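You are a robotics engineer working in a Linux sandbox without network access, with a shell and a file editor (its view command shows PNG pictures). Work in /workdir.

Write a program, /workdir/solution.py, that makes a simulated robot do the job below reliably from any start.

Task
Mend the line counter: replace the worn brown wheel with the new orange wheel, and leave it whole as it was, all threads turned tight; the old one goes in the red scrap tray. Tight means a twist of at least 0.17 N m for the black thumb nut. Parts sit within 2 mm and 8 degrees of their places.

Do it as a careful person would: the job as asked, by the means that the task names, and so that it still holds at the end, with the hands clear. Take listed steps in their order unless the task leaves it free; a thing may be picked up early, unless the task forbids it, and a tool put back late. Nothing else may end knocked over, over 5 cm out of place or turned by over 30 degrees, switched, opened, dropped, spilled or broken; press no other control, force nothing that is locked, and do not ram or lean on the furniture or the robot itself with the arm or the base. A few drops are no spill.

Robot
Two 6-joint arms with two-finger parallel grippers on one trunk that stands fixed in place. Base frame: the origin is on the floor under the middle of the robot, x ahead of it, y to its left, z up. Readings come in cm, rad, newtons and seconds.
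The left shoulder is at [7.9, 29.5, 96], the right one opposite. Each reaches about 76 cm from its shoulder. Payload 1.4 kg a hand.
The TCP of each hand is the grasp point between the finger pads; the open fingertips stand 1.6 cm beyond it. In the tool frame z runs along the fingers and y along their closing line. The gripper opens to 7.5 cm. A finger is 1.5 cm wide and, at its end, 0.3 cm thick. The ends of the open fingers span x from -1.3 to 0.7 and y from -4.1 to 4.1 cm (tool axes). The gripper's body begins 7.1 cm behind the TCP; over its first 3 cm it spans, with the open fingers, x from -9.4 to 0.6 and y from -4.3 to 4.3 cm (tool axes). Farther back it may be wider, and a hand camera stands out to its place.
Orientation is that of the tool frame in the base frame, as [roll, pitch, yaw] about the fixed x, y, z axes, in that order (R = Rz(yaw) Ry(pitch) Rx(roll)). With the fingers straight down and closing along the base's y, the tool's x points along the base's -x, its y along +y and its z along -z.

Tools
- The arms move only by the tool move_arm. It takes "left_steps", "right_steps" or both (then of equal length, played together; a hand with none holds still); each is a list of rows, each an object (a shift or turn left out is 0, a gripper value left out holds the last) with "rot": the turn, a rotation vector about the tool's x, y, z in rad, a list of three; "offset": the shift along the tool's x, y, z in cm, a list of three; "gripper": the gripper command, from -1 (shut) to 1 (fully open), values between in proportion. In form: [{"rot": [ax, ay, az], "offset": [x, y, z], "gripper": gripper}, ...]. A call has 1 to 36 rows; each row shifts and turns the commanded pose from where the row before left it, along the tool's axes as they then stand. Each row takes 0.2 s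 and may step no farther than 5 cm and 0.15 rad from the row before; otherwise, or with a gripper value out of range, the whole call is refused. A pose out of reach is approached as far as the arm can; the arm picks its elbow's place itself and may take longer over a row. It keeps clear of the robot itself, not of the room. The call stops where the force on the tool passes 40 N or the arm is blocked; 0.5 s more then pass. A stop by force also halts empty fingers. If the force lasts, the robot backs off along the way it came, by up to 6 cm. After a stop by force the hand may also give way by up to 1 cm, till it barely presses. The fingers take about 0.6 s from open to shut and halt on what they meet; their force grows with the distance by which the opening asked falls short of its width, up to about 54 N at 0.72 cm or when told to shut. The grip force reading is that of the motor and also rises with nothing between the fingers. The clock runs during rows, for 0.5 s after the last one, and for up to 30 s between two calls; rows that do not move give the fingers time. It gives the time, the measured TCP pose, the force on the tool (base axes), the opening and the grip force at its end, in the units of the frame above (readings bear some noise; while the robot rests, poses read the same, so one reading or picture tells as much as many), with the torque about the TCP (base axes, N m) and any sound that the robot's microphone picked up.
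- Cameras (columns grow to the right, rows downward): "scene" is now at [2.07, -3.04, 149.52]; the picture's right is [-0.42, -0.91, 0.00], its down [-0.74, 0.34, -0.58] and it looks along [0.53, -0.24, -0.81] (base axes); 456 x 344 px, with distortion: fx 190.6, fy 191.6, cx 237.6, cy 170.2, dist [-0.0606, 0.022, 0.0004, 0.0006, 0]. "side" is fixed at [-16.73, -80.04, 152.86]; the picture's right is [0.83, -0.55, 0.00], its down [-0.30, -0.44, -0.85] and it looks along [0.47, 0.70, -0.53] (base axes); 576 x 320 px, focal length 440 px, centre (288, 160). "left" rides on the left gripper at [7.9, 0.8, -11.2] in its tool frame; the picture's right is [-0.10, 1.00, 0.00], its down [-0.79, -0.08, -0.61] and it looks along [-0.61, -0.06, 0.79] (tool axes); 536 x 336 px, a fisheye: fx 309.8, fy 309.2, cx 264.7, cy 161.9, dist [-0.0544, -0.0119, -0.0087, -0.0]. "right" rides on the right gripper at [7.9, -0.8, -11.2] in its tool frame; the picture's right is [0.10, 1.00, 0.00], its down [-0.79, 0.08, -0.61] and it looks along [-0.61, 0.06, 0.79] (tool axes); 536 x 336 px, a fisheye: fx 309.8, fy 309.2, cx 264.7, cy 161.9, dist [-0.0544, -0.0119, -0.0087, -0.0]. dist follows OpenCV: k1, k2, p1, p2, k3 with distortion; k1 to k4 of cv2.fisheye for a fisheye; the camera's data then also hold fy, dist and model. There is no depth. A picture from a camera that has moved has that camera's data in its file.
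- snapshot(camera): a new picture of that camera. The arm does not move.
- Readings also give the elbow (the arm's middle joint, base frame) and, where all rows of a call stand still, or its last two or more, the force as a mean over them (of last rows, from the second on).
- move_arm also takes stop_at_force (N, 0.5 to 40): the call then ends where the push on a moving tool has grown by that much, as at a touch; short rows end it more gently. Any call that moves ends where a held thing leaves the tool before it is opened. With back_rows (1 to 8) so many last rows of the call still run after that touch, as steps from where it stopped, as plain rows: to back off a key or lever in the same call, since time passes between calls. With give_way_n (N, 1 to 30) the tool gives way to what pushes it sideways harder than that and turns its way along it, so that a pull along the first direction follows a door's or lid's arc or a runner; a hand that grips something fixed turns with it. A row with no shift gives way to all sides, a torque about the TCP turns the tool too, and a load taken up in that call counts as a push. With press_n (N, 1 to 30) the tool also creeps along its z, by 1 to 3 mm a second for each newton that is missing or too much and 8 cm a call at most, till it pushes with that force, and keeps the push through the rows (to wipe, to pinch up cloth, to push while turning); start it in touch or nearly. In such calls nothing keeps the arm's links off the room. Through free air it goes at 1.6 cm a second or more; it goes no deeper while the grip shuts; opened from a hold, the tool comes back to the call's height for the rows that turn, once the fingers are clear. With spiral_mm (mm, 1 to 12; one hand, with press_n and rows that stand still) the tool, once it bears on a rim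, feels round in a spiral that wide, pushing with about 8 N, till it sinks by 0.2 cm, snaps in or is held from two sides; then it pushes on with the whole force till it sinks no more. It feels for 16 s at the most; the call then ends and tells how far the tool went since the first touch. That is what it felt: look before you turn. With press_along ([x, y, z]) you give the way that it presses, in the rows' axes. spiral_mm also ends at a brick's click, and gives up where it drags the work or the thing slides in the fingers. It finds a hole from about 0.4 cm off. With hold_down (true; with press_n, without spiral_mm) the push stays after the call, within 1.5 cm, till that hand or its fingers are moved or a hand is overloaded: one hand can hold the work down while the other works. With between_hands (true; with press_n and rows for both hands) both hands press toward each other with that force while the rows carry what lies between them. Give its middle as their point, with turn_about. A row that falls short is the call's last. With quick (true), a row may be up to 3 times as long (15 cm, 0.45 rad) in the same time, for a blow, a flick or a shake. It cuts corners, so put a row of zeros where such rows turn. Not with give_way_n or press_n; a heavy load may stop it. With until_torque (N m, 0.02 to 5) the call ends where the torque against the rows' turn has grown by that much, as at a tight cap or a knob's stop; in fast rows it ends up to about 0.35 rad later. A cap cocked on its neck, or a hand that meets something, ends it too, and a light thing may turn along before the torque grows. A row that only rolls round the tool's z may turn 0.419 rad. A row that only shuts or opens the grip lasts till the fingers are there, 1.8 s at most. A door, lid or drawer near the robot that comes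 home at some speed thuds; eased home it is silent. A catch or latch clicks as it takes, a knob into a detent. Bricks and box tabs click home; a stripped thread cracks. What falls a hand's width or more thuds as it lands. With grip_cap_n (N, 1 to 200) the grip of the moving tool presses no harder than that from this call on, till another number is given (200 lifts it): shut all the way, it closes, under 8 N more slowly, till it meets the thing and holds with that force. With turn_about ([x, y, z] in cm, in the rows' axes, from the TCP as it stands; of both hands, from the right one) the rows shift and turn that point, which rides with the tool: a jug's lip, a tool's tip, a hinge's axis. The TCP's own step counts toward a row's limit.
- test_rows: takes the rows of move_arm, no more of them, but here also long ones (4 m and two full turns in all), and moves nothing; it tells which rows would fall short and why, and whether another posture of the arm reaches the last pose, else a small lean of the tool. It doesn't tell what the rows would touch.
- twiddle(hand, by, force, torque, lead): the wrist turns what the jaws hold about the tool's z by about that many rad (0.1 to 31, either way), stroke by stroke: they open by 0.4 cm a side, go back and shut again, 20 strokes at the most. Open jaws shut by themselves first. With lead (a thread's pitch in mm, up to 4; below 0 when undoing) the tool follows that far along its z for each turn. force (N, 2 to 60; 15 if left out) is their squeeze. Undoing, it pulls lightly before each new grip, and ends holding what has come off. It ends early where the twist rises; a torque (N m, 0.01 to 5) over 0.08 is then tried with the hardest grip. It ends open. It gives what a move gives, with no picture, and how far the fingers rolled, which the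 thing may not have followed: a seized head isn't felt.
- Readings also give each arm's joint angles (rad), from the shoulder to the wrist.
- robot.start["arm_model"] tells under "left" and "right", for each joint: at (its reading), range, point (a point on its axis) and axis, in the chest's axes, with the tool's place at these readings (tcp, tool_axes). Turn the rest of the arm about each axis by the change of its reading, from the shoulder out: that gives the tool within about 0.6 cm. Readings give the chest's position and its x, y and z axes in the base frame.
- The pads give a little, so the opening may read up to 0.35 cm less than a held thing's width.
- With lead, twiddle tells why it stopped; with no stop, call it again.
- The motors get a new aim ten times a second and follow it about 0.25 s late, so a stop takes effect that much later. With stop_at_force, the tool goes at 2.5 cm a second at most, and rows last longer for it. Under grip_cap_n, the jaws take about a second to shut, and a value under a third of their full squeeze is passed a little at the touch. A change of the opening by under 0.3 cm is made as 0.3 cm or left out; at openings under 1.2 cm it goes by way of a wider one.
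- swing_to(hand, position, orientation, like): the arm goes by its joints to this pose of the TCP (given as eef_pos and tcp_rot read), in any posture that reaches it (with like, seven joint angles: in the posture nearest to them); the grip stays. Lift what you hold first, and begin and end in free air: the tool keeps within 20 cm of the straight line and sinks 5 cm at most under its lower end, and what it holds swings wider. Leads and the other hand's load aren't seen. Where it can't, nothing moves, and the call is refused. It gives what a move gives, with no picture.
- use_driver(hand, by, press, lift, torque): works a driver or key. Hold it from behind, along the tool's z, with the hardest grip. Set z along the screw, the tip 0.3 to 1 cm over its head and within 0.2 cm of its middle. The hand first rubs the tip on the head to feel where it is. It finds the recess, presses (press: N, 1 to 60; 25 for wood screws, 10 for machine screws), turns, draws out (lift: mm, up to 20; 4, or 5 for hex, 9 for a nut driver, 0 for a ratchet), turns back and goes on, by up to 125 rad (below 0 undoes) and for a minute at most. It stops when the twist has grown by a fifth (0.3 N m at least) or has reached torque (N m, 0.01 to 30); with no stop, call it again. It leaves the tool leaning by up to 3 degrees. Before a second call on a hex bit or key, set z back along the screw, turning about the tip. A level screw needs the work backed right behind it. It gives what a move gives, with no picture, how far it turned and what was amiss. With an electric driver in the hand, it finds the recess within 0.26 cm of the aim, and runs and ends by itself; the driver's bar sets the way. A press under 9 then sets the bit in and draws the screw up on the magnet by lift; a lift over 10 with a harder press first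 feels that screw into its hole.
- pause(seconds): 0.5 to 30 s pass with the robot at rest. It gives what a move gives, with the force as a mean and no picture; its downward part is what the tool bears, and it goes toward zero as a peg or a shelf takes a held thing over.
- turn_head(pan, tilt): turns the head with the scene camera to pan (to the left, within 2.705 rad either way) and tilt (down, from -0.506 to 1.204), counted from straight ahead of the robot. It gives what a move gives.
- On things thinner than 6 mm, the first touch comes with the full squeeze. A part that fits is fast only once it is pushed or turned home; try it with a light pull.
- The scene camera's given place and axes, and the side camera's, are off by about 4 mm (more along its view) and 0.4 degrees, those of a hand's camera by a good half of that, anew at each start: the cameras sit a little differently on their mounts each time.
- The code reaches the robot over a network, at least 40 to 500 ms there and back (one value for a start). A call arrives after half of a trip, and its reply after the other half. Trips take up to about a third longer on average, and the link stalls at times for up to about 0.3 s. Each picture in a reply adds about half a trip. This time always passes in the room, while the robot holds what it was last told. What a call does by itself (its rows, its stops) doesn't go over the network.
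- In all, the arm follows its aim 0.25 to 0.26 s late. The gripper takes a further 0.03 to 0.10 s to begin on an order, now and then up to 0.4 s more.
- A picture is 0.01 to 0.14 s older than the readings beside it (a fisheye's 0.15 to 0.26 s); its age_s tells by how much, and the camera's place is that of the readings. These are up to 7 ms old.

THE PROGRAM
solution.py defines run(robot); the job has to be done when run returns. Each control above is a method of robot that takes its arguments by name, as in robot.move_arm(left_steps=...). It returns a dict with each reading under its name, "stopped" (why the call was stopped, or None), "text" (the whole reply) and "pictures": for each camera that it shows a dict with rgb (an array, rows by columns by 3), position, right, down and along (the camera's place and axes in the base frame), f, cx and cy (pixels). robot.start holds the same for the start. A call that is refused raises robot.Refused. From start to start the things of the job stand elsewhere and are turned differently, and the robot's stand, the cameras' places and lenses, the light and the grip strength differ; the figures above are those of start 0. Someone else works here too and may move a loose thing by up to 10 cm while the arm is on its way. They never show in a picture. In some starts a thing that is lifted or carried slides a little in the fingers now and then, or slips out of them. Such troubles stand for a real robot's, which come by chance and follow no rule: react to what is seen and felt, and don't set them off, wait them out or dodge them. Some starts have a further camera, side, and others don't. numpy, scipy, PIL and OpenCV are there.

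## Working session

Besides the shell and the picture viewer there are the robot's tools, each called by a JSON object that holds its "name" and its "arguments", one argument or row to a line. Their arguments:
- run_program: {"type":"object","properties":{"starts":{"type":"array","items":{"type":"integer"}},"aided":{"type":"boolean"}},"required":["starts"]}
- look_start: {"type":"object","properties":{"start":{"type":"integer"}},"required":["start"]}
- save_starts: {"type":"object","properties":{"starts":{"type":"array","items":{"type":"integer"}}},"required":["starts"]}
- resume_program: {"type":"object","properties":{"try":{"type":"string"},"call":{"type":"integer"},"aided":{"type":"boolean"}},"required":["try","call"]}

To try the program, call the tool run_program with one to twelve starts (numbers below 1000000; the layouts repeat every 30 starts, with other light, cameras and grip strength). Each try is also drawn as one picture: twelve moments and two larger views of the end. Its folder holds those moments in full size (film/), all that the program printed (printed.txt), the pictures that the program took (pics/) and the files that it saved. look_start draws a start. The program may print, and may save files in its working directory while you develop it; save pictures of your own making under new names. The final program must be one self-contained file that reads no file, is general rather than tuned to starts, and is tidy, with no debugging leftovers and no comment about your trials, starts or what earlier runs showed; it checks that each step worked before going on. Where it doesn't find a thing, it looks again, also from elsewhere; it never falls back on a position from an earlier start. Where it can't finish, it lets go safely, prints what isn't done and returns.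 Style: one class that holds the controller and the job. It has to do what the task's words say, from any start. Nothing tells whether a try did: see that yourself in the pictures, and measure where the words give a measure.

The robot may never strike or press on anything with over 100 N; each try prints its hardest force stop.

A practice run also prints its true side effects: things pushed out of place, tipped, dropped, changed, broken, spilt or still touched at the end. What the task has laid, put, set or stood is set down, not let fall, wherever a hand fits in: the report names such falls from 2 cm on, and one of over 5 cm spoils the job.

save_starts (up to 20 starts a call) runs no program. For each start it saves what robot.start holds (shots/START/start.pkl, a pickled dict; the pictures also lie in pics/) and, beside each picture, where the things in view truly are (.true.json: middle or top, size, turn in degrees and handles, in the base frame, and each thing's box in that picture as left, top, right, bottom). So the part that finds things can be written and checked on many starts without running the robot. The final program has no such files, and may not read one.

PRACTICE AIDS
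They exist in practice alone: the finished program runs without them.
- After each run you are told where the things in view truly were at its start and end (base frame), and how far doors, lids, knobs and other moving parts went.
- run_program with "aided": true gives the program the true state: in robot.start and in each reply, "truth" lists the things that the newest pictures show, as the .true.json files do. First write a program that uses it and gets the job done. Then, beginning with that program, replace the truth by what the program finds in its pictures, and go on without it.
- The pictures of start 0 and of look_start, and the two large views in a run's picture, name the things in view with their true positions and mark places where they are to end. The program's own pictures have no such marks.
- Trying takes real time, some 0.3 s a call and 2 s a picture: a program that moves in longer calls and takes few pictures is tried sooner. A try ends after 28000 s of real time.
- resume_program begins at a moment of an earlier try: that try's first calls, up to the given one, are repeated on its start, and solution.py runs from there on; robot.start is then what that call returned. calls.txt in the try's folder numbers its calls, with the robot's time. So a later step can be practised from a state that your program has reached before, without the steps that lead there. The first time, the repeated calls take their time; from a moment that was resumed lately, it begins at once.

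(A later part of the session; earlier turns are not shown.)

View /tmp/a.png

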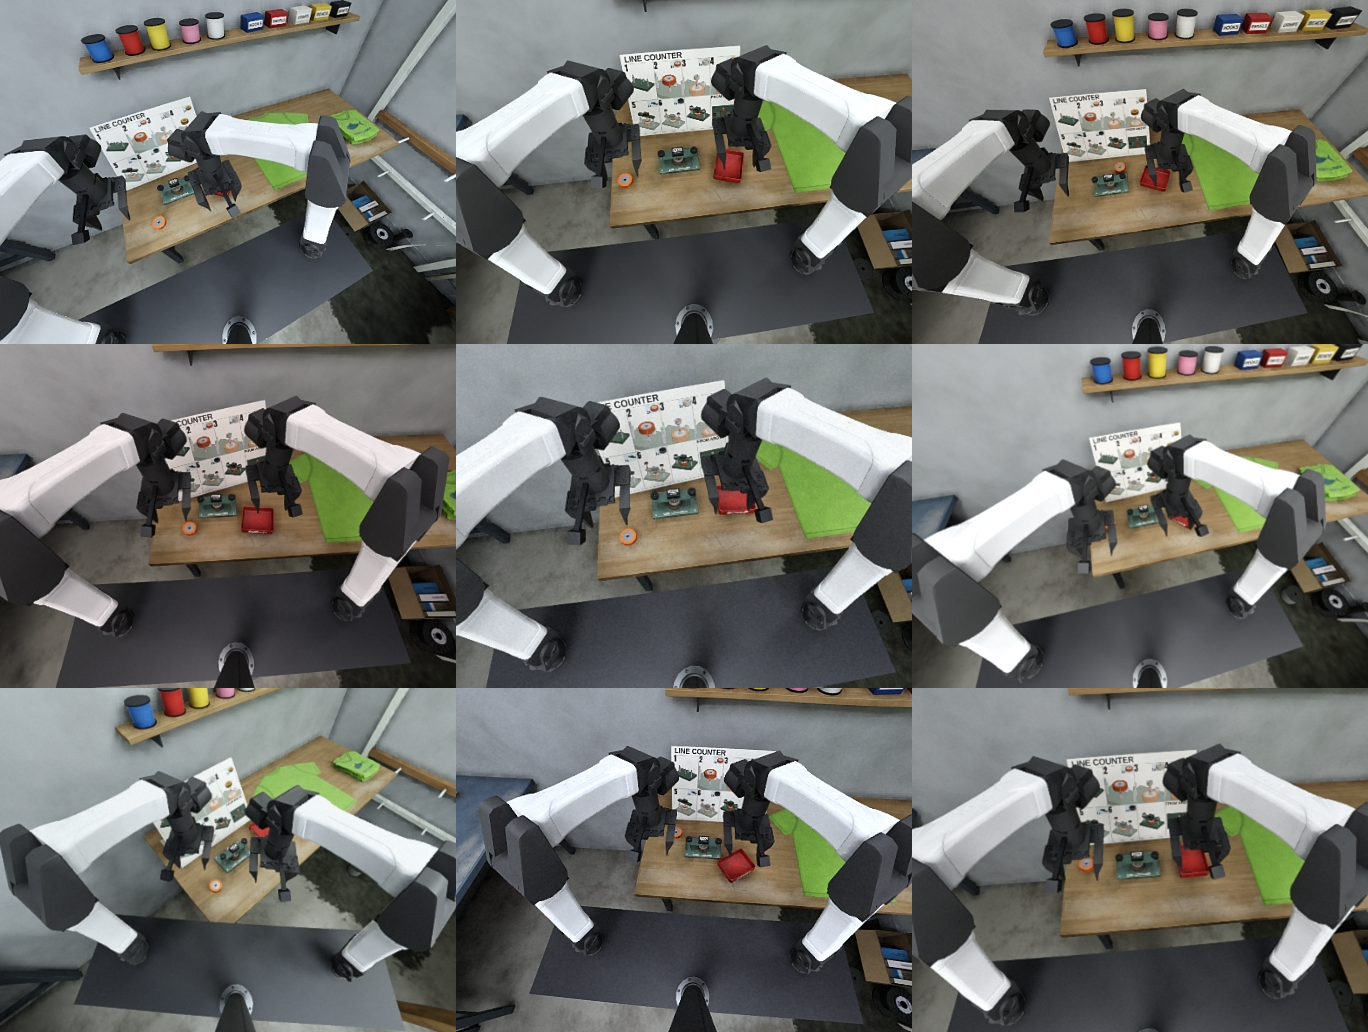

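View /tmp/b.png

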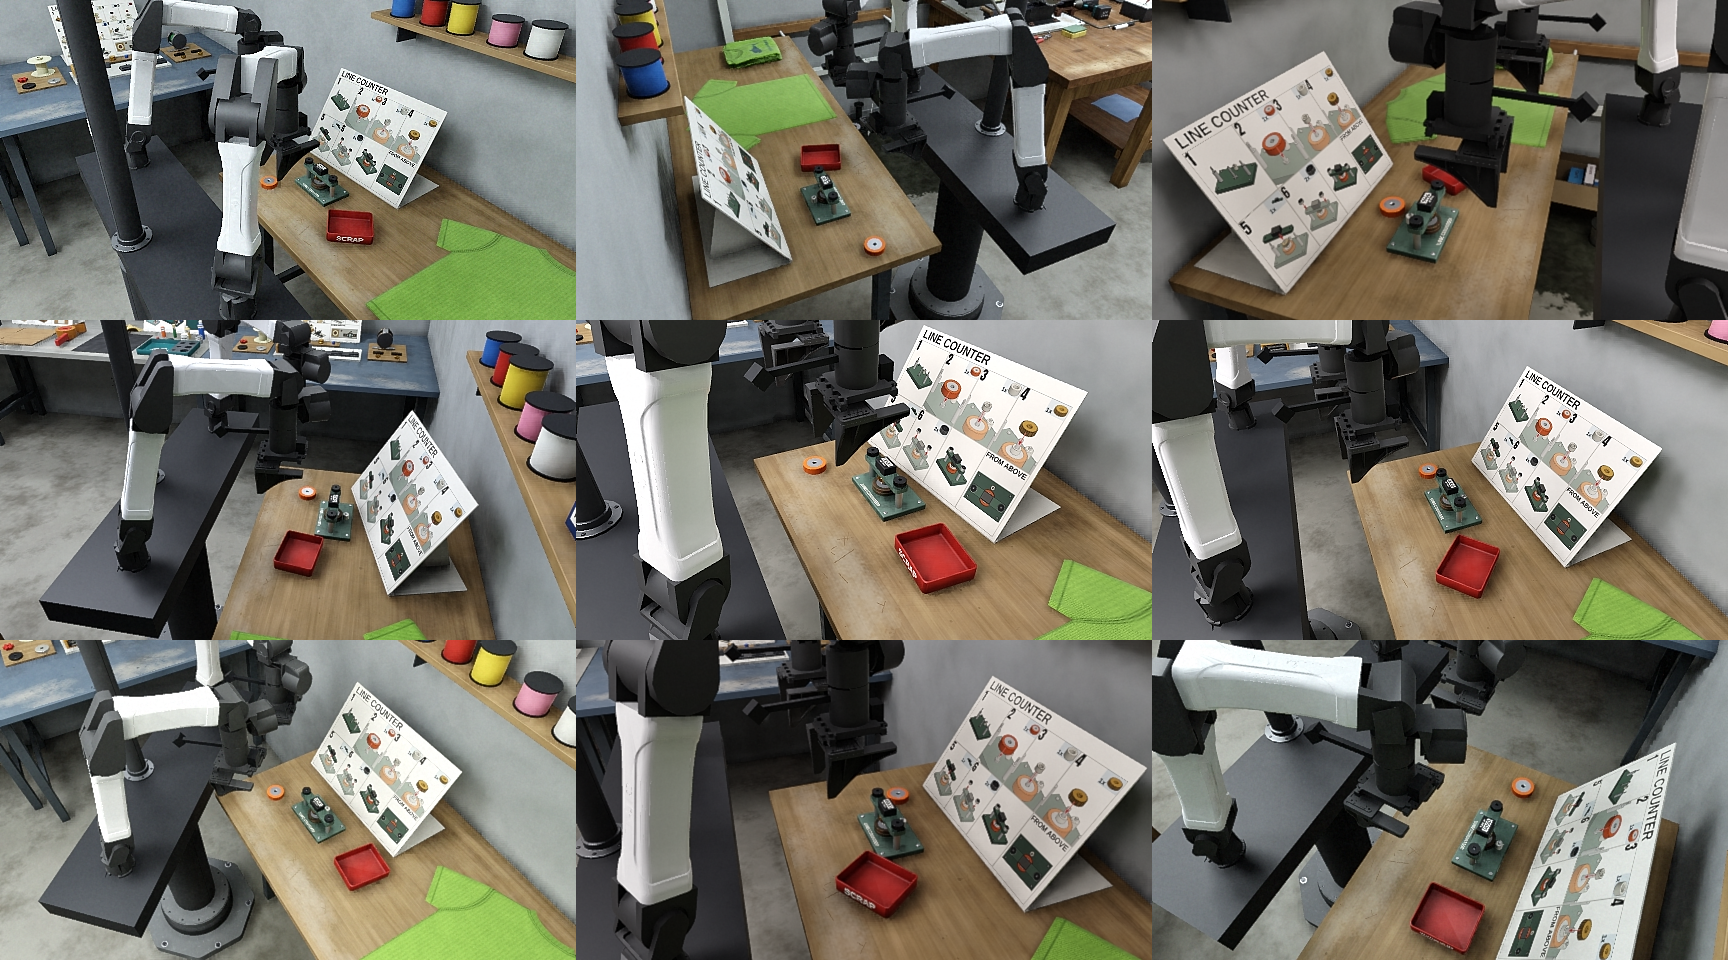

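View /tmp/c.png

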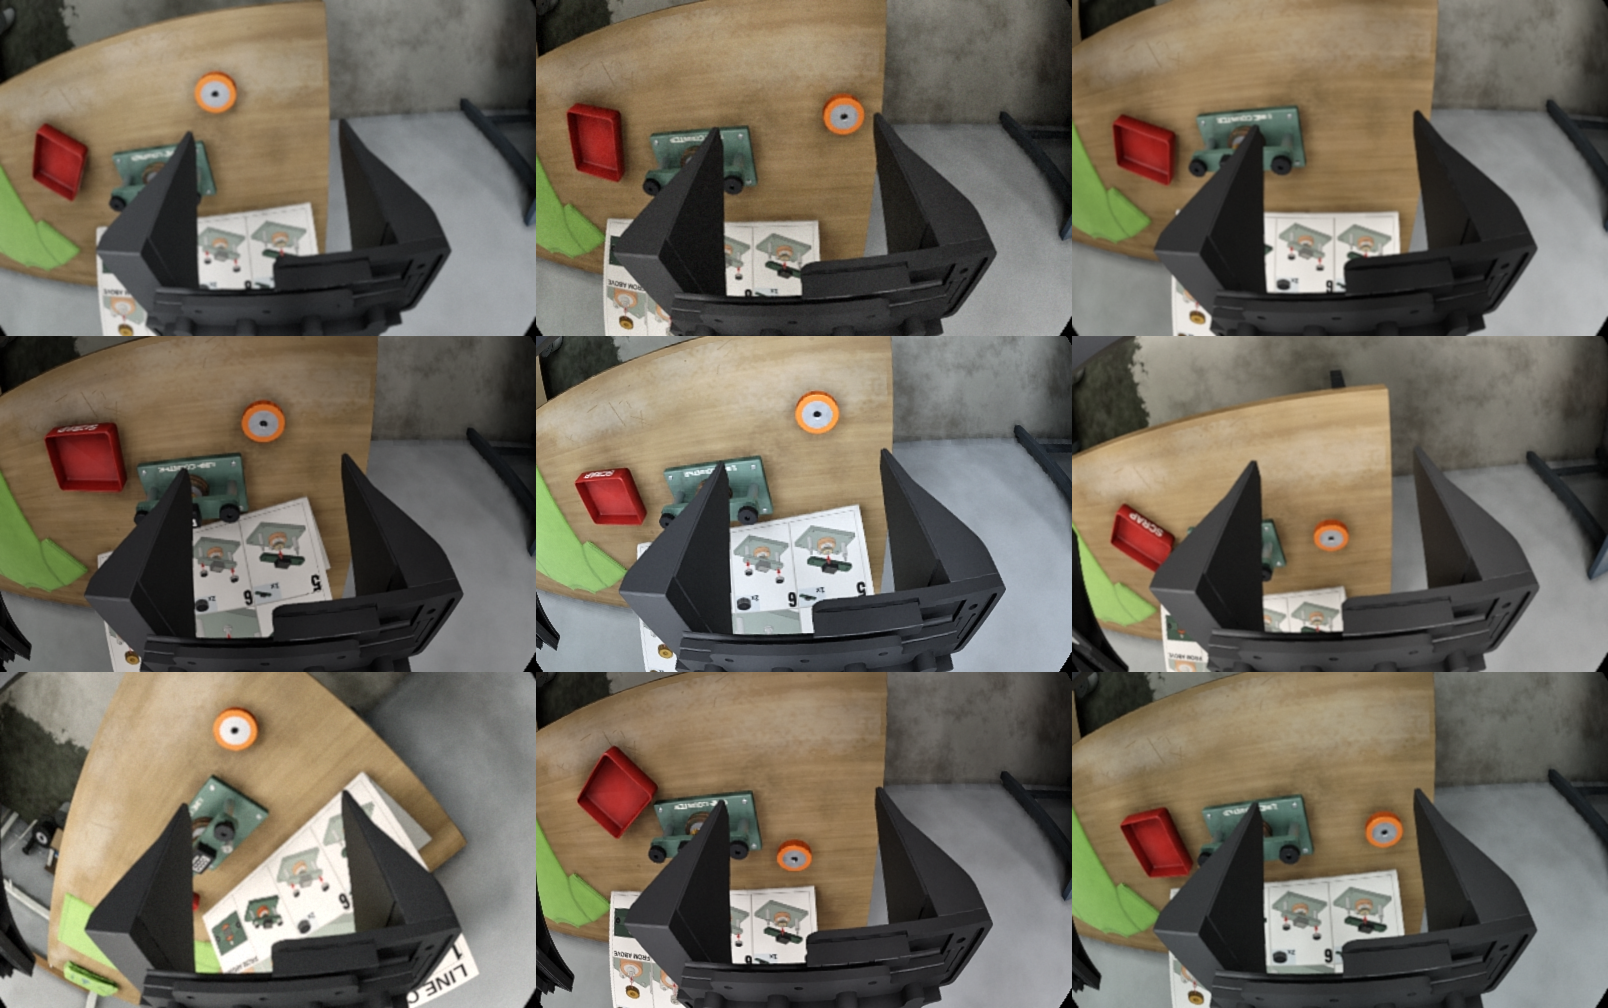

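```bash
cd /workdir; python3 - <<'E'
import cv2,numpy as np
im=cv2.imread('shots/4/pics/000_side.png')[0:300,250:540]
im2=cv2.imread('shots/2/pics/000_side.png')[30:330,10:300]
im2=np.vstack([im2,np.zeros((10,290,3),np.uint8)])
cv2.imwrite('/tmp/a.png',cv2.resize(np.hstack([im,im2]),None,fx=3,fy=3,interpolation=cv2.INTER_CUBIC))
E
cat shots/*/pics/*.true.json | tr '{' '\n' | grep -o '"name": "[^"]*"' | sort | uniq -c
```

```text
    240 "name": "black thumb nut"
     72 "name": "brass counter gear"
    120 "name": "dial bridge"
     64 "name": "leaflet"
    120 "name": "new orange wheel"
    120 "name": "red scrap tray"
    120 "name": "scrap tray"
    120 "name": "worn brown wheel"
```

View /tmp/a.png

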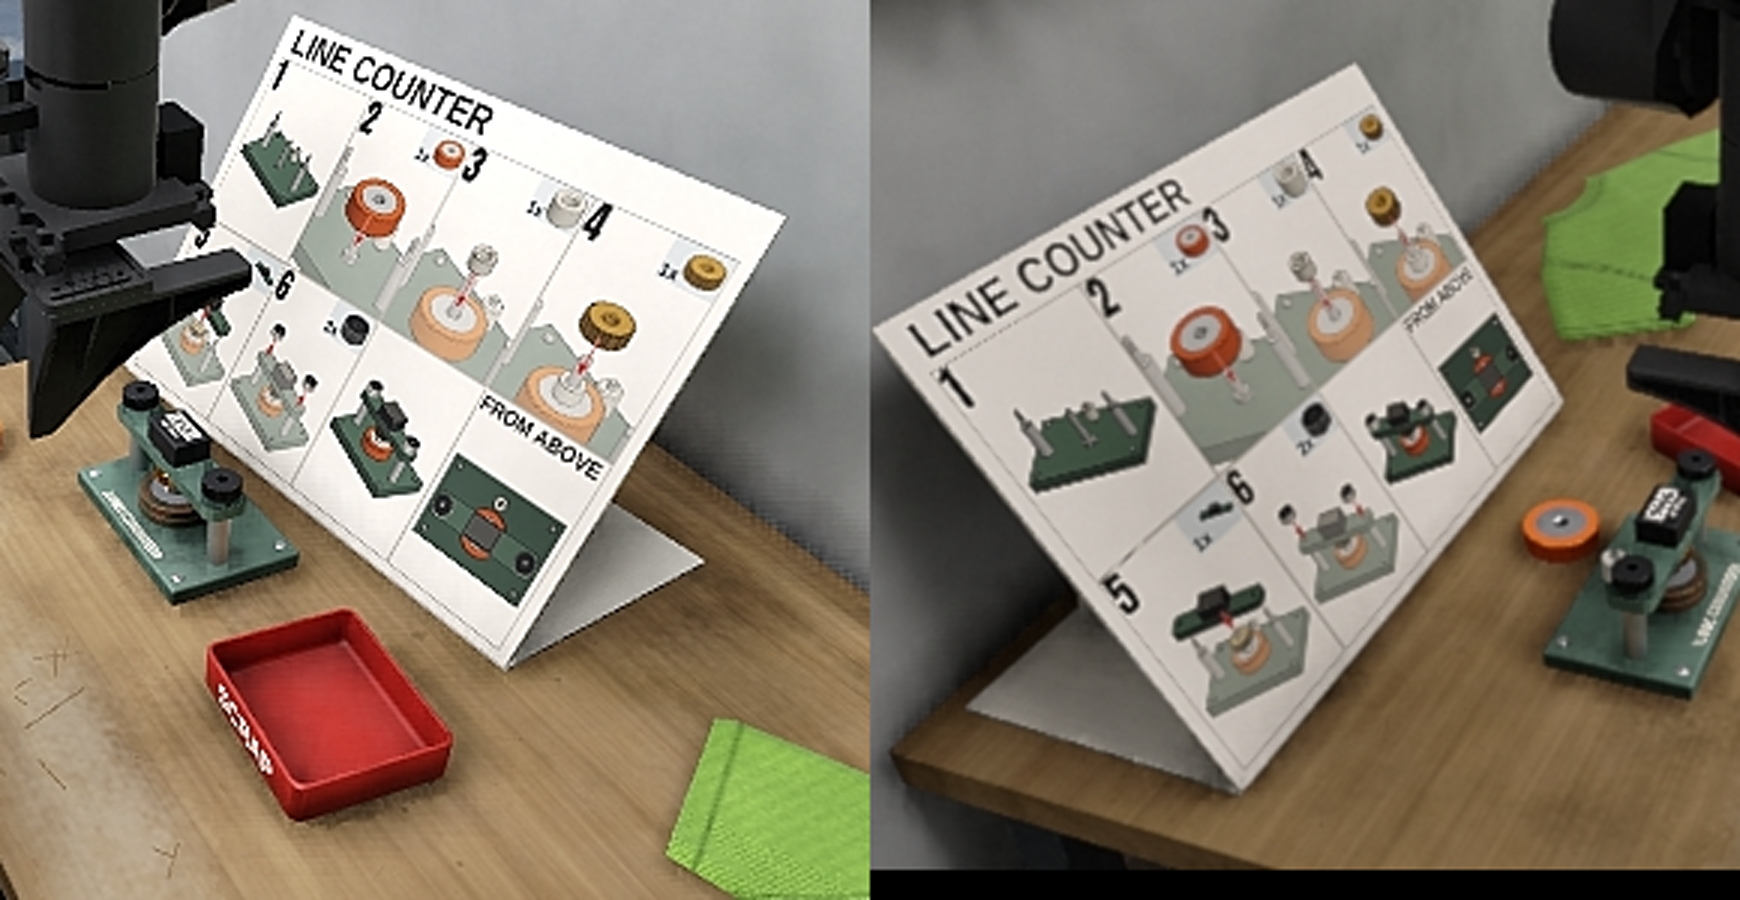

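```bash
mkdir -p /workdir/dev; cd /workdir; cat > dev/base0.py <<'E'
import numpy as np, pickle, time, cv2
from scipy.spatial.transform import Rotation as Rot
DOWN=np.array([[-1.,0,0],[0,1,0],[0,0,-1]])
def rz(a): return Rot.from_euler('z',a).as_matrix()
def ry(a): return Rot.from_euler('y',a).as_matrix()
def rx(a): return Rot.from_euler('x',a).as_matrix()
class X:
    def __init__(s,robot):
        s.r=robot; s.last=robot.start; s.log=[]
    def pose(s,h):
        return np.array(s.last[h+'_eef_pos']),Rot.from_euler('xyz',s.last[h+'_tcp_rot']).as_matrix()
    def call(s,name,**k):
        t=time.time()
        r=getattr(s.r,name)(**k)
        if 'time' in r and 'left_eef_pos' in r: s.last=r
        s.log.append((name,k,r))
        return r
    def rows(s,p0,R0,p1,R1,step=2.5,rstep=0.12,g=None):
        rv=Rot.from_matrix(R0.T@R1).as_rotvec()
        n=max(1,int(np.ceil(max(np.linalg.norm(p1-p0)/step,np.linalg.norm(rv)/rstep))))
        out=[];R=R0
        for i in range(n):
            row={'offset':(R.T@(p1-p0)/n).tolist(),'rot':(rv/n).tolist()}
            if g is not None: row['gripper']=g
            out.append(row); R=R@Rot.from_rotvec(rv/n).as_matrix()
        return out
    def go(s,h,p,R,g=None,**k):
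        p0,R0=s.pose(h)
        rows=s.rows(p0,R0,np.array(p,float),R,g=g)
        r=s.call('move_arm',**{h+'_steps':rows},**k)
        p1,R1=s.pose(h)
        print('go',h,np.round(p,2),'err',np.round(p1-p,2),np.round(np.degrees(Rot.from_matrix(R1@R.T).as_rotvec()),2),'F',r[h+'_contact_force'],'t',r['time'],r['stopped'],list(r['pictures']))
        return r
    def save(s):
        pickle.dump((s.r.start,s.log),open('log.pkl','wb'))
E
cat dev/base0.py > solution.py; cat >> solution.py <<'E'
def run(robot):
    x=X(robot)
    print([a for a in dir(robot) if not a.startswith('_')])
    print(robot.start.get('truth'))
    h='right'
    r=x.go('left',[30,30,100],DOWN)
    print(r['text'])
    r=x.go(h,[46,4.5,98],DOWN)
    r=x.call('snapshot',camera=h); print(r['text'], r.keys())
    for i in range(3):
        r=x.call('move_arm',right_steps=[{}]); print(x.pose(h)[0],r['time'])
    for i in range(4):
        r=x.call('move_arm',right_steps=[{'offset':[0,0.1,0]}]); print(x.pose(h)[0],r['time'])
    for i in range(4):
        r=x.call('move_arm',right_steps=[{'offset':[0,-0.1,0]}]); print(x.pose(h)[0],r['time'])
    for p in ([51.5,4.5,92],[51.5,4.5,86],[48,4.5,86],[44,4.5,82],[44,4.5,78]):
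        x.go(h,p,DOWN); x.call('snapshot',camera=h)
    x.go(h,[44,4.5,88],DOWN)
    for p,a in (([51.5,4.5,86],0.8),([51.5,4.5,86],1.5),([51.5,4.5,86],-0.8)):
        x.go(h,p,rz(a)@DOWN); x.call('snapshot',camera=h)
    x.go(h,[40.1,15.2,82],DOWN); x.call('snapshot',camera=h)
    x.go(h,[40.1,15.2,78],DOWN); x.call('snapshot',camera=h)
    x.go(h,[40.1,15.2,82],DOWN,g=-1); x.call('pause',seconds=1);x.call('snapshot',camera=h)
    x.save()
E
```

```text
(no output)
```

{"name": "run_program", "arguments": {
  "starts": [0],
  "aided": true
}}

```text
start 0: the program ran to its end; ended at 37 s after 38 calls; force stops 0; side effects: none; picture: runs/003_start0/film.png
truly, at the start (base frame, cm): new orange wheel middle [40.1, 15.2, 74.8], turned -14.0 degrees; dial bridge middle [51.5, 4.5, 81.0], turned -90.0 degrees; black thumb nut middle [51.5, 10.3, 81.3], turned -90.0 degrees; black thumb nut middle [51.5, -1.3, 81.3], turned -90.0 degrees; worn brown wheel middle [51.5, 4.5, 76.6], turned -90.0 degrees; scrap tray top [46.9, -14.7, 74.4], turned -41.0 degrees; red scrap tray middle [46.9, -14.7, 75.5], turned -41.0 degrees; leaflet middle [72.6, 6.2, 87.3], turned -87.0 degrees
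truly, at the end (base frame, cm): new orange wheel middle [40.1, 15.2, 74.8], turned -14.0 degrees; dial bridge middle [51.5, 4.5, 81.0], turned -90.0 degrees; black thumb nut middle [51.5, 10.3, 81.3], turned -90.0 degrees; black thumb nut middle [51.5, -1.3, 81.3], turned -90.0 degrees; worn brown wheel middle [51.5, 4.5, 76.6], turned -90.0 degrees; scrap tray top [46.9, -14.7, 74.4], turned -41.0 degrees; red scrap tray middle [46.9, -14.7, 75.5], turned -41.0 degrees; leaflet middle [72.6, 6.2, 87.3], turned -87.0 degrees
.96, 99.94]
left_tcp_rot: [3.14, 0.009, 3.142]
left_contact_force: [0.5, -0.1, 0.4]
left_moment: [0.03, 0.0, 0.08]
left_finger_gap: 7.5
left_gripper_force: 0.2
left_joint angles: [0.003, 0.051, 0.0, 1.695, 1.388, 1.573, 0.003]
left_elbow: [9.41, 30.01, 122.4]
right_eef_pos: [26.06, -8.16, 98.72]
right_tcp_rot: [-3.14, 0.005, -3.138]
right_contact_force: [-0.5, -0.1, -0.5]
right_moment: [0.0, 0.02, 0.02]
right_finger_gap: 7.5
right_gripper_force: 0.0
right_joint angles: [0.731, 0.211, 0.0, 1.56, 1.367, 1.574, 0.728]
right_elbow: [11.6, -24.99, 121.79]
left joints allow a turn about the tool's z of: [2.094, -2.094]
chest position: [-0.01, -0.0, 95.98]
chest axes: [[1.0, 0.0, 0.0], [0.0, 1.0, 0.0], [0.0, 0.0, 1.0]]
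head pan, tilt: [-0.428, 0.953]
go right [46.   4.5 98. ] err [-11.8   -7.31   0.58] [ 0.21 -0.69  0.09] F [-1.5, -0.4, 0.7] t 3.6 None []
taken dict_keys(['stopped', 'text', 'taken', 'truth', 'pictures'])
[34.2  -2.81 98.57] 5.1
[34.2  -2.81 98.57] 6.2
[34.2  -2.81 98.57] 7.2
[34.19 -2.79 98.57] 8.2
[34.17 -2.7  98.47] 9.2
[34.21 -2.7  98.47] 10.3
[34.18 -2.66 98.47] 11.3
[34.18 -2.67 98.47] 12.4
[34.25 -2.75 98.47] 13.4
[34.26 -2.75 98.49] 14.4
[34.29 -2.77 98.49] 15.4
go right [51.5  4.5 92. ] err [-16.45  -6.97   5.96] [ 0.21 -0.69  0.21] F [-4.5, -2.9, -2.9] t 16.5 None []
go right [51.5  4.5 86. ] err [-13.67  -5.87   9.86] [ 0.84 -1.32  0.1 ] F [2.6, 1.5, 1.5] t 18.2 None []
go right [48.   4.5 86. ] err [-9.46 -5.5   9.01] [ 0.84 -1.32  0.03] F [-5.9, -4.5, -2.2] t 19.7 None []
go right [44.   4.5 82. ] err [-1.26 -1.71  4.14] [ 1.58 -2.29  0.07] F [-5.2, -4.0, -0.9] t 22.0 None []
go right [44.   4.5 78. ] err [-1.32 -1.51  3.33] [-0.09  0.11 -0.09] F [-2.3, -2.7, 0.5] t 24.0 None []
go right [44.   4.5 88. ] err [-1.44 -1.52 -6.87] [-0.32  0.52 -0.09] F [0.2, -0.7, 0.6] t 25.5 None []
go right [51.5  4.5 86. ] err [-9.04 -1.56 -4.93] [ -0.56   0.47 -45.63] F [1.0, 0.7, -1.3] t 26.6 None []
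go right [51.5  4.5 86. ] err [-8.91 -1.49 -4.68] [-6.000e-02  2.100e-01 -8.453e+01] F [-0.2, -0.2, -1.1] t 28.1 None []
go right [51.5  4.5 86. ] err [-8.94 -1.51 -4.73] [-2.000e-02  2.000e-01  4.684e+01] F [-0.8, -1.2, 0.1] t 29.7 None []
go right [40.1 15.2 82. ] err [  2.53 -12.14  -0.67] [0.09 0.17 0.61] F [-3.0, -3.0, 1.3] t 31.2 None []
go right [40.1 15.2 78. ] err [  2.33 -11.63   3.47] [ 0.38 -0.17  0.72] F [-1.0, -0.6, -0.1] t 32.8 None []
go right [40.1 15.2 82. ] err [  2.09 -11.48  -0.65] [0.21 0.   0.49] F [-0.9, 0.5, 0.7] t 34.9 None []
```

```bash
cd /workdir; ls -R runs | head -60; head -40 runs/003_start0/printed.txt | cut -c1-1500; head -c 2500 runs/003_start0/calls.txt; python3 - <<'E'
import pickle
st,log=pickle.load(open('runs/003_start0/log.pkl','rb'))
print(log[1][1]); print(log[1][2]['text']); print(log[1][2].keys())
print(log[14][2]['text'])
E
```

```text
runs:
003_start0

runs/003_start0:
calls.txt
film
film.png
log.pkl
pics
printed.txt
solution.py

runs/003_start0/film:
00_0s.png
01_5s.png
02_5s.png
03_10s.png
04_15s.png
05_15s.png
06_22s.png
07_22s.png
08_28s.png
09_35s.png
10_35s.png
11_37s.png

runs/003_start0/pics:
000_left.json
000_left.png
000_right.json
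000_right.png
000_scene.json
000_scene.png
000_side.json
000_side.png
003_right.json
003_right.png
019_right.json
019_right.png
021_right.json
021_right.png
023_right.json
023_right.png
026_right.json
026_right.png
028_right.json
028_right.png
031_right.json
031_right.png
034_right.json
034_right.png
036_right.json
036_right.png
038_right.json
038_right.png
040_right.json
040_right.png
044_right.json
044_right.png
['Refused', 'start']
[{'name': 'new orange wheel', 'centre': [40.1, 15.2, 74.8], 'size': [5.2, 5.2, 1.6], 'yaw': -14.0, 'tilt': 0, 'foot_top_z': [74.0, 75.6]}, {'name': 'dial bridge', 'centre': [51.5, 4.5, 81.0], 'size': [14.0, 3.0, 2.8], 'yaw': -90.0, 'tilt': 0, 'foot_top_z': [79.6, 82.4]}, {'name': 'black thumb nut', 'centre': [51.5, 10.3, 81.3], 'size': [2.5, 2.5, 1.4], 'yaw': -90.0, 'tilt': 0, 'foot_top_z': [80.6, 82.0]}, {'name': 'black thumb nut', 'centre': [51.5, -1.3, 81.3], 'size': [2.5, 2.5, 1.4], 'yaw': -90.0, 'tilt': 0, 'foot_top_z': [80.6, 82.0]}, {'name': 'worn brown wheel', 'centre': [51.5, 4.5, 76.6], 'size': [5.2, 5.2, 1.6], 'yaw': -90.0, 'tilt': 0, 'foot_top_z': [75.8, 77.4]}, {'name': 'scrap tray', 'top': [46.9, -14.7, 74.4], 'size': [11.4, 9.4], 'yaw': -41.0}, {'name': 'red scrap tray', 'centre': [46.9, -14.7, 75.5], 'size': [12.0, 10.0, 3.0], 'yaw': -41.0, 'tilt': 0, 'foot_top_z': [74.0, 77.0]}, {'name': 'leaflet', 'centre': [72.6, 6.2, 87.3], 'size': [42.0, 19.3, 26.5], 'yaw': -87.0, 'tilt': 0, 'foot_top_z': [74.0, 100.5]}]
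go left [ 30  30 100] err [ 0.3  -0.04 -0.06] [ 0.09 -0.52  0.02] F [0.5, -0.1, 0.4] t 1.6 None []
time: 1.6
left_eef_pos: [30.3, 29.96, 99.94]
left_tcp_rot: [3.14, 0.009, 3.142]
left_contact_force: [0.5, -0.1, 0.4]
left_moment: [0.03, 0.0, 0.08]
left_finger_gap: 7.5
left_gripper_force: 0.2
left_joint angles: [0.003, 0.051, 0.0, 1.695, 1.388, 1.573, 0.003]
left_elbow: [9.41, 30.01, 122.4]
right_eef_pos: [26.06, -8.16, 98.72]
right_tcp_rot: [-3.14, 0.005, -3.138]
right_contact_force: [-0.5, -0.1, -0.5]
right_moment: [0.0, 0.02, 0.02]
right_finger_gap: 7.5
right_gripper_force: 0.0
right_joint angles: [0.731, 0.211, 0.0, 1.56, 1.367, 1.574, 0.728]
right_elbow: [11.6, -24.99, 121.79]
left joints allow a turn about the tool's z of: [2.094, -2.094]
chest position: [-0.01, -0.0, 95.98]
chest axes: [[1.0, 0.0, 0.0], [0.0, 1.0, 0.0], [0.0, 0.0, 1.0]]
head pan, tilt: [-0.428, 0.953]
go right [46.   4.5 98. ] err [-11.8   -7.31   0.58] [ 0.21 -0.69  0.09] F [-1.5, -0.4, 0.7] t 3.6 None []
taken dict_keys(['stopped', 'text', 'taken', 'truth', 'pictures'])
[34.2  -2.81 98.57] 5.1
[34.2  -2.81 98.57] 6.2
[34.2  -2.81 98.57] 7.2
[34.19 -2.79 98.57] 8.2
[34.17 -2.7  98.47] 9.2
[34.21 -2.7  98.47] 10.3
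[34.18 -2.66 98.47] 11.3
[34.18 -2.67 98.47] 12.4
[34.25 -2.75 98.47] 13.4
[34.26 -2.75 98.49] 14.4
[34.29 -2.77 98.49] 15.4
go right [51.5  4.5 92. ] err [-16.45  -6.97   5.96] [ 0.21 -0.69  0.21] F [-4.5, -2.9, -2.9] t 16.5 None []
go right [51.5  4.5 86. ] err [-13.67  -5.87   9.86] [ 0.84 -1.32  0.1 ] F [2.6, 1.5, 1.5] t 18.2 None []
go right [48.   4.5 86. ] err [-9.46 -5.5   9.01] [ 0.84 -1.32  0.03] F [-5.9, -4.5, -2.2] t 19.7 None []
1 1.6 s move_arm
2 3.6 s move_arm
3 3.9 s snapshot
4 5.1 s move_arm
5 6.2 s move_arm
6 7.2 s move_arm
7 8.2 s move_arm
8 9.2 s move_arm
9 10.3 s move_arm
10 11.3 s move_arm
11 12.4 s move_arm
12 13.4 s move_arm
13 14.4 s move_arm
14 15.4 s move_arm
15 16.5 s move_arm
16 16.8 s snapshot
17 18.2 s move_arm
18 18.5 s snapshot
19 19.7 s move_arm
20 20.0 s snapshot
21 22.0 s move_arm
22 22.3 s snapshot
23 24.0 s move_arm
24 24.3 s snapshot
25 25.5 s move_arm
26 26.6 s move_arm
27 26.9 s snapshot
28 28.1 s move_arm
29 28.5 s snapshot
30 29.7 s move_arm
31 30.0 s snapshot
32 31.2 s move_arm
33 31.6 s snapshot
34 32.8 s move_arm
35 33.1 s snapshot
36 34.9 s move_arm
37 36.7 s pause
38 37.0 s snapshot
{'right_steps': [{'offset': [-1.9981504410951956, 1.2589570817688034, 0.07998675524893997], 'rot': [-0.00015836669247481377, 0.0005002854479511315, 0.0003588663711712126]}, {'offset': [-1.9977383333987795, 1.2596614729620872, 0.07918664536429679], 'rot': [-0.00015836669247481377, 0.0005002854479511315, 0.0003588663711712126]}, {'offset': [-1.9973255727200407, 1.260365842832195, 0.07838685336490164], 'rot': [-0.00015836669247481377, 0.0005002854479511315, 0.0003588663711712126]}, {'offset': [-1.9969121592257966, 1.261070191094455, 0.07758737957399095], 'rot': [-0.00015836669247481377, 0.0005002854479511315, 0.0003588663711712126]}, {'offset': [-1.9964980930831289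, 1.2617745174642048, 0.07678822431467251], 'rot': [-0.00015836669247481377, 0.0005002854479511315, 0.0003588663711712126]}, {'offset': [-1.9960833744593818, 1.26247882165679, 0.07598938790992542], 'rot': [-0.00015836669247481377, 0.0005002854479511315, 0.0003588663711712126]}, {'offset': [-1.9956680035221654, 1.2631831033875662, 0.07519087068259987], 'rot': [-0.00015836669247481377, 0.0005002854479511315, 0.0003588663711712126]}, {'offset': [-1.9952519804393507, 1.263887362371897, 0.07439267295541709], 'rot': [-0.00015836669247481377, 0.0005002854479511315, 0.0003588663711712126]}, {'offset': [-1.9948353053790746, 1.2645915983251563, 0.07359479505096915], 'rot': [-0.00015836669247481377, 0.0005002854479511315, 0.0003588663711712126]}, {'offset': [-1.9944179785097362, 1.265295810962726, 0.07279723729171891], 'rot': [-0.00015836669247481377, 0.0005002854479511315, 0.0003588663711712126]}]}
time: 3.6
left_eef_pos: [30.28, 29.98, 99.94]
left_tcp_rot: [3.138, 0.007, 3.142]
left_contact_force: [2.9, -0.4, 0.9]
left_moment: [0.04, -0.05, 0.03]
left_finger_gap: 7.5
left_gripper_force: 0.1
left_joint angles: [0.002, 0.051, 0.0, 1.695, 1.388, 1.574, 0.003]
left_elbow: [9.41, 30.01, 122.4]
right_eef_pos: [34.2, -2.81, 98.58]
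right_tcp_rot: [3.138, 0.012, -3.14]
right_contact_force: [-1.5, -0.4, 0.7]
right_moment: [-0.02, 0.0, 0.0]
right_finger_gap: 7.5
right_gripper_force: 0.0
right_joint angles: [0.696, 0.63, 0.0, 0.969, 1.532, 1.576, 0.695]
right_elbow: [19.5, -18.71, 117.31]
right hand out of reach, approached as far as the arm can: row 5 (row 5: joint 4 at its end (1 is at the shoulder); short by 2.0 cm and 0.0 rad)
right joints allow a turn about the tool's z of: [1.396, -0.175]
chest position: [-0.01, -0.0, 95.98]
chest axes: [[1.0, 0.0, 0.0], [0.0, 1.0, 0.0], [0.0, 0.0, 1.0]]
head pan, tilt: [-0.428, 0.953]
dict_keys(['stopped', 'text', 'time', 'left_eef_pos', 'left_tcp_rot', 'left_contact_force', 'left_moment', 'left_finger_gap', 'left_gripper_force', 'left_joint angles', 'left_elbow', 'right_eef_pos', 'right_tcp_rot', 'right_contact_force', 'right_moment', 'right_finger_gap', 'right_gripper_force', 'right_joint angles', 'right_elbow', 'right hand out of reach, approached as far as the arm can', "right joints allow a turn about the tool's z of", 'chest position', 'chest axes', 'head pan, tilt', 'truth', 'pictures'])
time: 16.5
left_eef_pos: [30.27, 29.98, 99.94]
left_tcp_rot: [3.138, 0.007, 3.142]
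left_contact_force: [2.9, -0.6, 1.2]
left_moment: [0.02, 0.0, 0.03]
left_finger_gap: 7.5
left_gripper_force: 0.2
left_joint angles: [0.002, 0.051, 0.0, 1.695, 1.388, 1.574, 0.003]
left_elbow: [9.41, 30.01, 122.4]
right_eef_pos: [35.05, -2.47, 97.96]
right_tcp_rot: [3.138, 0.012, -3.138]
right_contact_force: [-4.5, -2.9, -2.9]
right_moment: [0.01, 0.0, 0.0]
right_finger_gap: 7.5
right_gripper_force: 0.2
right_joint angles: [0.691, 0.67, 0.0, 0.925, 1.534, 1.576, 0.688]
right_elbow: [20.19, -18.29, 116.7]
right hand out of reach, approached as far as the arm can: row 1 (row 1: joint 4 at its end (1 is at the shoulder); short by 1.3 cm and 0.0 rad)
right joints allow a turn about the tool's z of: [1.396, -0.175]
chest position: [-0.01, -0.0, 95.98]
chest axes: [[1.0, 0.0, 0.0], [0.0, 1.0, 0.0], [0.0, 0.0, 1.0]]
head pan, tilt: [-0.428, 0.953]
```

```bash
cd /workdir; cat > dev/kin.py <<'E'
import numpy as np, pickle
from scipy.spatial.transform import Rotation as Rot
DOWN=np.array([[-1.,0,0],[0,1,0],[0,0,-1]])
def rv(v): return Rot.from_rotvec(v).as_matrix()
def rz(a): return rv([0,0,a])
def ry(a): return rv([0,a,0])
def rx(a): return rv([a,0,0])
class Arm:
    def __init__(s,start,h):
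        m=start['arm_model'][h]; k=[i for i in range(7) if m['range'][i][1]>m['range'][i][0]]
        s.k=k
        C=np.array(start['chest axes']).T; c=np.array(start['chest position'])
        s.q0=np.array(m['at'])[k]; s.lim=np.array(m['range'])[k]
        s.pt=np.array(m['point'])[k]@C.T+c; s.ax=np.array(m['axis'])[k]@C.T; s.ax/=np.linalg.norm(s.ax,axis=1)[:,None]
        s.p0=C@np.array(m['tcp'])+c; s.R0=Rot.from_matrix(C@np.array(m['tool_axes']).T).as_matrix()
    def fk(s,q):
        R=np.eye(3);t=np.zeros(3);P=[];A=[]
        for i in range(6):
            P.append(R@s.pt[i]+t);A.append(R@s.ax[i])
            Ri=rv(s.ax[i]*(q[i]-s.q0[i])); t=t+R@(s.pt[i]-Ri@s.pt[i]); R=R@Ri
        p=R@s.p0+t; P=np.array(P);A=np.array(A)
        J=np.vstack([np.cross(A,p-P).T,A.T])
        return p,R@s.R0,J,P
    def ik(s,p,R,q=None):
        q=s.q0.copy() if q is None else q.copy()
        W=np.array([1,1,1,20,20,20.])
        for i in range(60):
            p1,R1,J,_=s.fk(q)
            e=np.r_[p-p1,Rot.from_matrix(R@R1.T).as_rotvec()]*W
            if np.linalg.norm(e)<0.01: return q,min((q-s.lim[:,0]).min(),(s.lim[:,1]-q).min())
            Jw=J*W[:,None]
            d=np.linalg.solve(Jw.T@Jw+0.5*np.eye(6),Jw.T@e)
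            q=q+d*min(1,0.4/np.abs(d).max())
            q[2]=max(q[2],0.0)
        return q,-9
E
python3 - <<'E'
import sys; sys.path.insert(0,'dev')
from kin import *
st,log=pickle.load(open('runs/003_start0/log.pkl','rb'))
A={h:Arm(st,h) for h in ('left','right')}
for n,k,r in log[::4]:
    if 'right_eef_pos' in r:
        a=A['right']; p,R,J,P=a.fk(np.array(r['right_joint angles'])[a.k])
        print(np.round(p-r['right_eef_pos'],2),np.round(np.degrees(Rot.from_matrix(R@Rot.from_euler('xyz',r['right_tcp_rot']).as_matrix().T).as_rotvec()),2))
np.set_printoptions(precision=2,suppress=True,linewidth=200)
for h,p in (('left',[51.5,4.5,84]),('left',[51.5,-1.3,83]),('right',[51.5,-1.3,83]),('left',[46.5,-.5,84]),('left',[46.5,5.3,83]),('left',[46.5,9.5,84])):
    print(h,p)
    for tilt in (0,10,20,30):
        print(tilt,' '.join('%5.2f'%A[h].ik(np.array(p),rz(np.radians(y))@ry(-np.radians(tilt))@DOWN)[1] for y in range(-150,151,15)))
print(list(range(-150,151,15)))
E
```

```text
[0.   0.   0.03] [ 0.09  0.01 -0.05]
[ 0.04 -0.05 -0.03] [-0.05  0.03 -0.06]
[-0.04 -0.02 -0.04] [-0.01  0.06  0.06]
[-0.04 -0.02 -0.06] [-0.12  0.06 -0.06]
[-0.   -0.02 -0.01] [-0.04  0.01 -0.01]
[-0.03 -0.01  0.02] [ 0.05  0.04 -0.09]
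[ 0.02 -0.01 -0.03] [ 0.09 -0.08 -0.04]
[-0.01  0.   -0.04] [0.01 0.07 0.  ]
left [51.5, 4.5, 84]
0  0.03  0.17 -9.00 -9.00 -9.00 -9.00 -9.00 -9.00 -9.00 -9.00 -9.00 -9.00 -9.00 -9.00 -9.00  0.16  0.05 -0.22 -0.50 -0.78 -1.07
10 -0.09 -9.00 -9.00 -9.00 -9.00 -9.00 -9.00 -9.00 -9.00 -9.00 -9.00 -9.00 -9.00 -9.00 -9.00 -9.00 -0.10 -0.27 -0.54 -0.80 -1.07
20 -9.00 -9.00 -9.00  0.22  0.40  0.53  0.62  0.68  0.70  0.69  0.63  0.54  0.41  0.24 -9.00 -9.00 -9.00 -9.00 -9.00 -9.00 -9.00
30 -9.00 -9.00 -9.00  0.31  0.59  0.79  0.94  1.03  1.06  1.03  0.95  0.81  0.61  0.34 -9.00 -9.00 -9.00 -9.00 -9.00 -9.00 -9.00
left [51.5, -1.3, 83]
0 -9.00 -9.00 -9.00 -9.00 -9.00 -9.00 -9.00 -9.00 -9.00 -9.00 -9.00 -9.00 -9.00 -9.00 -9.00 -9.00 -9.00 -0.32 -0.60 -0.88 -1.17
10 -9.00 -9.00 -9.00 -9.00 -9.00 -9.00 -9.00 -9.00 -9.00 -9.00 -9.00 -9.00 -9.00 -9.00 -9.00 -9.00 -9.00 -9.00 -9.00 -9.00 -9.00
20 -9.00 -9.00 -9.00 -9.00 -9.00  0.36  0.49  0.55  0.56  0.52  0.42 -9.00 -9.00 -9.00 -9.00 -9.00 -9.00 -9.00 -9.00 -9.00 -9.00
30 -9.00 -9.00 -9.00 -9.00  0.54  0.76  0.90  0.97  0.98  0.94  0.82  0.64  0.34 -9.00 -9.00 -9.00 -9.00 -9.00 -9.00 -9.00 -9.00
right [51.5, -1.3, 83]
0 -1.12 -0.84 -0.56 -0.28 -0.00 -9.00 -9.00 -9.00 -9.00 -9.00 -9.00 -9.00 -9.00 -9.00 -9.00 -9.00 -9.00 -9.00 -9.00 -9.00  0.08
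10 -9.00 -9.00 -9.00 -9.00 -9.00 -9.00 -9.00 -9.00 -9.00 -9.00 -9.00 -9.00 -9.00 -9.00 -9.00 -9.00 -9.00 -9.00 -9.00 -9.00 -9.00
20 -9.00 -9.00 -9.00 -9.00 -9.00 -9.00 -9.00 -9.00  0.27  0.44  0.56  0.63  0.65  0.64  0.58  0.48  0.33 -9.00 -9.00 -9.00 -9.00
30 -9.00 -9.00 -9.00 -9.00 -9.00 -9.00 -9.00  0.11  0.51  0.74  0.90  1.00  1.04  1.02  0.94  0.80  0.59  0.28 -9.00 -9.00 -9.00
left [46.5, -0.5, 84]
0  0.17  0.24  0.14 -9.00 -9.00 -9.00 -9.00 -9.00 -9.00 -9.00 -9.00 -9.00 -9.00  0.13  0.23  0.19 -0.08 -0.36 -0.64 -0.93 -1.22
10  0.11  0.17  0.21  0.25  0.29  0.32  0.34  0.35  0.35  0.34  0.32  0.29  0.26  0.22  0.17  0.13 -0.14 -0.41 -0.67 -0.94 -1.21
20 -9.00  0.06  0.25  0.41  0.54  0.65  0.72  0.76  0.76  0.72  0.66  0.55  0.42  0.26  0.07 -9.00 -9.00 -9.00 -9.00 -9.00 -9.00
30 -9.00 -9.00  0.26  0.53  0.75  0.92  1.04  1.09  1.10  1.04  0.93  0.77  0.55  0.28 -9.00 -9.00 -9.00 -9.00 -9.00 -9.00 -9.00
left [46.5, 5.3, 83]
0  0.07  0.34  0.40  0.35  0.30  0.24  0.19  0.16  0.14  0.16  0.20  0.25  0.31  0.36  0.41  0.29  0.02 -0.25 -0.53 -0.82 -1.11
10  0.01  0.28  0.41  0.45  0.49  0.53  0.55  0.57  0.57  0.56  0.55  0.52  0.49  0.44  0.40  0.23 -0.04 -0.31 -0.57 -0.84 -1.11
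20 -0.07  0.20  0.40  0.53  0.66  0.76  0.84  0.89  0.90  0.88  0.83  0.75  0.64  0.51  0.37  0.15 -0.12 -0.37 -0.62 -0.87 -1.10
30 -0.16  0.11  0.36  0.60  0.81  0.99  1.12  1.19  1.21  1.18  1.10  0.96  0.78  0.55  0.31  0.06 -0.23 -9.00 -9.00 -9.00 -9.00
left [46.5, 9.5, 84]
0 -0.00  0.27  0.46  0.42  0.38  0.34  0.30  0.28  0.27  0.27  0.29  0.32  0.36  0.40  0.44  0.38  0.11 -0.16 -0.45 -0.73 -1.02
10 -0.07  0.20  0.44  0.48  0.52  0.56  0.59  0.61  0.61  0.61  0.60  0.57  0.54  0.50  0.46  0.31  0.04 -0.22 -0.49 -0.76 -1.03
20 -0.15  0.12  0.39  0.53  0.65  0.76  0.84  0.90  0.92  0.91  0.87  0.80  0.70  0.58  0.45  0.23 -0.04 -0.30 -0.55 -0.79 -1.03
30 -0.24  0.03  0.31  0.56  0.77  0.96  1.10  1.18  1.22  1.21  1.14  1.02  0.85  0.65  0.43  0.14 -0.13 -0.38 -9.00 -9.00 -9.00
[-150, -135, -120, -105, -90, -75, -60, -45, -30, -15, 0, 15, 30, 45, 60, 75, 90, 105, 120, 135, 150]
```

```bash
cd /workdir; cat >> dev/base0.py <<'E'
def ori(yaw,tilt): return rz(np.radians(yaw))@ry(-np.radians(tilt))@DOWN
E
cat dev/base0.py > solution.py; cat >> solution.py <<'E'
def run(robot):
    x=X(robot)
    h='left'
    x.go('right',[25,-28,98],DOWN)
    c=np.array([46.5,9.5,0])
    def snap(): x.call('snapshot',camera=h)
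    x.go(h,c+[-3,0,92],ori(0,10)); snap()
    p0=x.pose(h)[0]
    for d in ([0,.05,0],[0,-.05,0],[.05,0,0],[-.05,0,0],[0,0,.05],[0,0,-.05]):
        tr=[]
        for i in range(14):
            r=x.call('move_arm',left_steps=[{'offset':d}]); tr.append(x.pose(h)[1].T@(x.pose(h)[0]-p0))
        print(d);print(np.round(np.array(tr).T,2))
    for p,y,t in (([0,0,86],0,0),([0,0,86],0,20),([-5,0,80],0,20),([-5.5,0,78],0,35),([0,0,86],-50,20),([0,0,86],-90,10),([0,0,86],50,20),([0,0,86],80,10),([0,5.8,85],0,20),([0,-5.8,85],0,20),([3,0,90],0,-5)):
        if p[2]>84 and x.pose(h)[0][2]<84: x.go(h,x.pose(h)[0]+[0,0,8],x.pose(h)[1])
        if p[2]<84 and x.pose(h)[0][2]>84: x.go(h,c+[p[0],p[1],86],ori(y,t))
        x.go(h,c+p,ori(y,t)); snap()
    x.go(h,[32,9.4,90],ori(0,0))
    x.go(h,[32,9.4,77],ori(0,0));snap()
    x.go(h,[32,9.4,77],ori(0,20));snap()
    x.go(h,[32,9.4,84],ori(0,0),g=-1);x.call('pause',seconds=1);snap()
    x.save()
E
```

```text
(no output)
```

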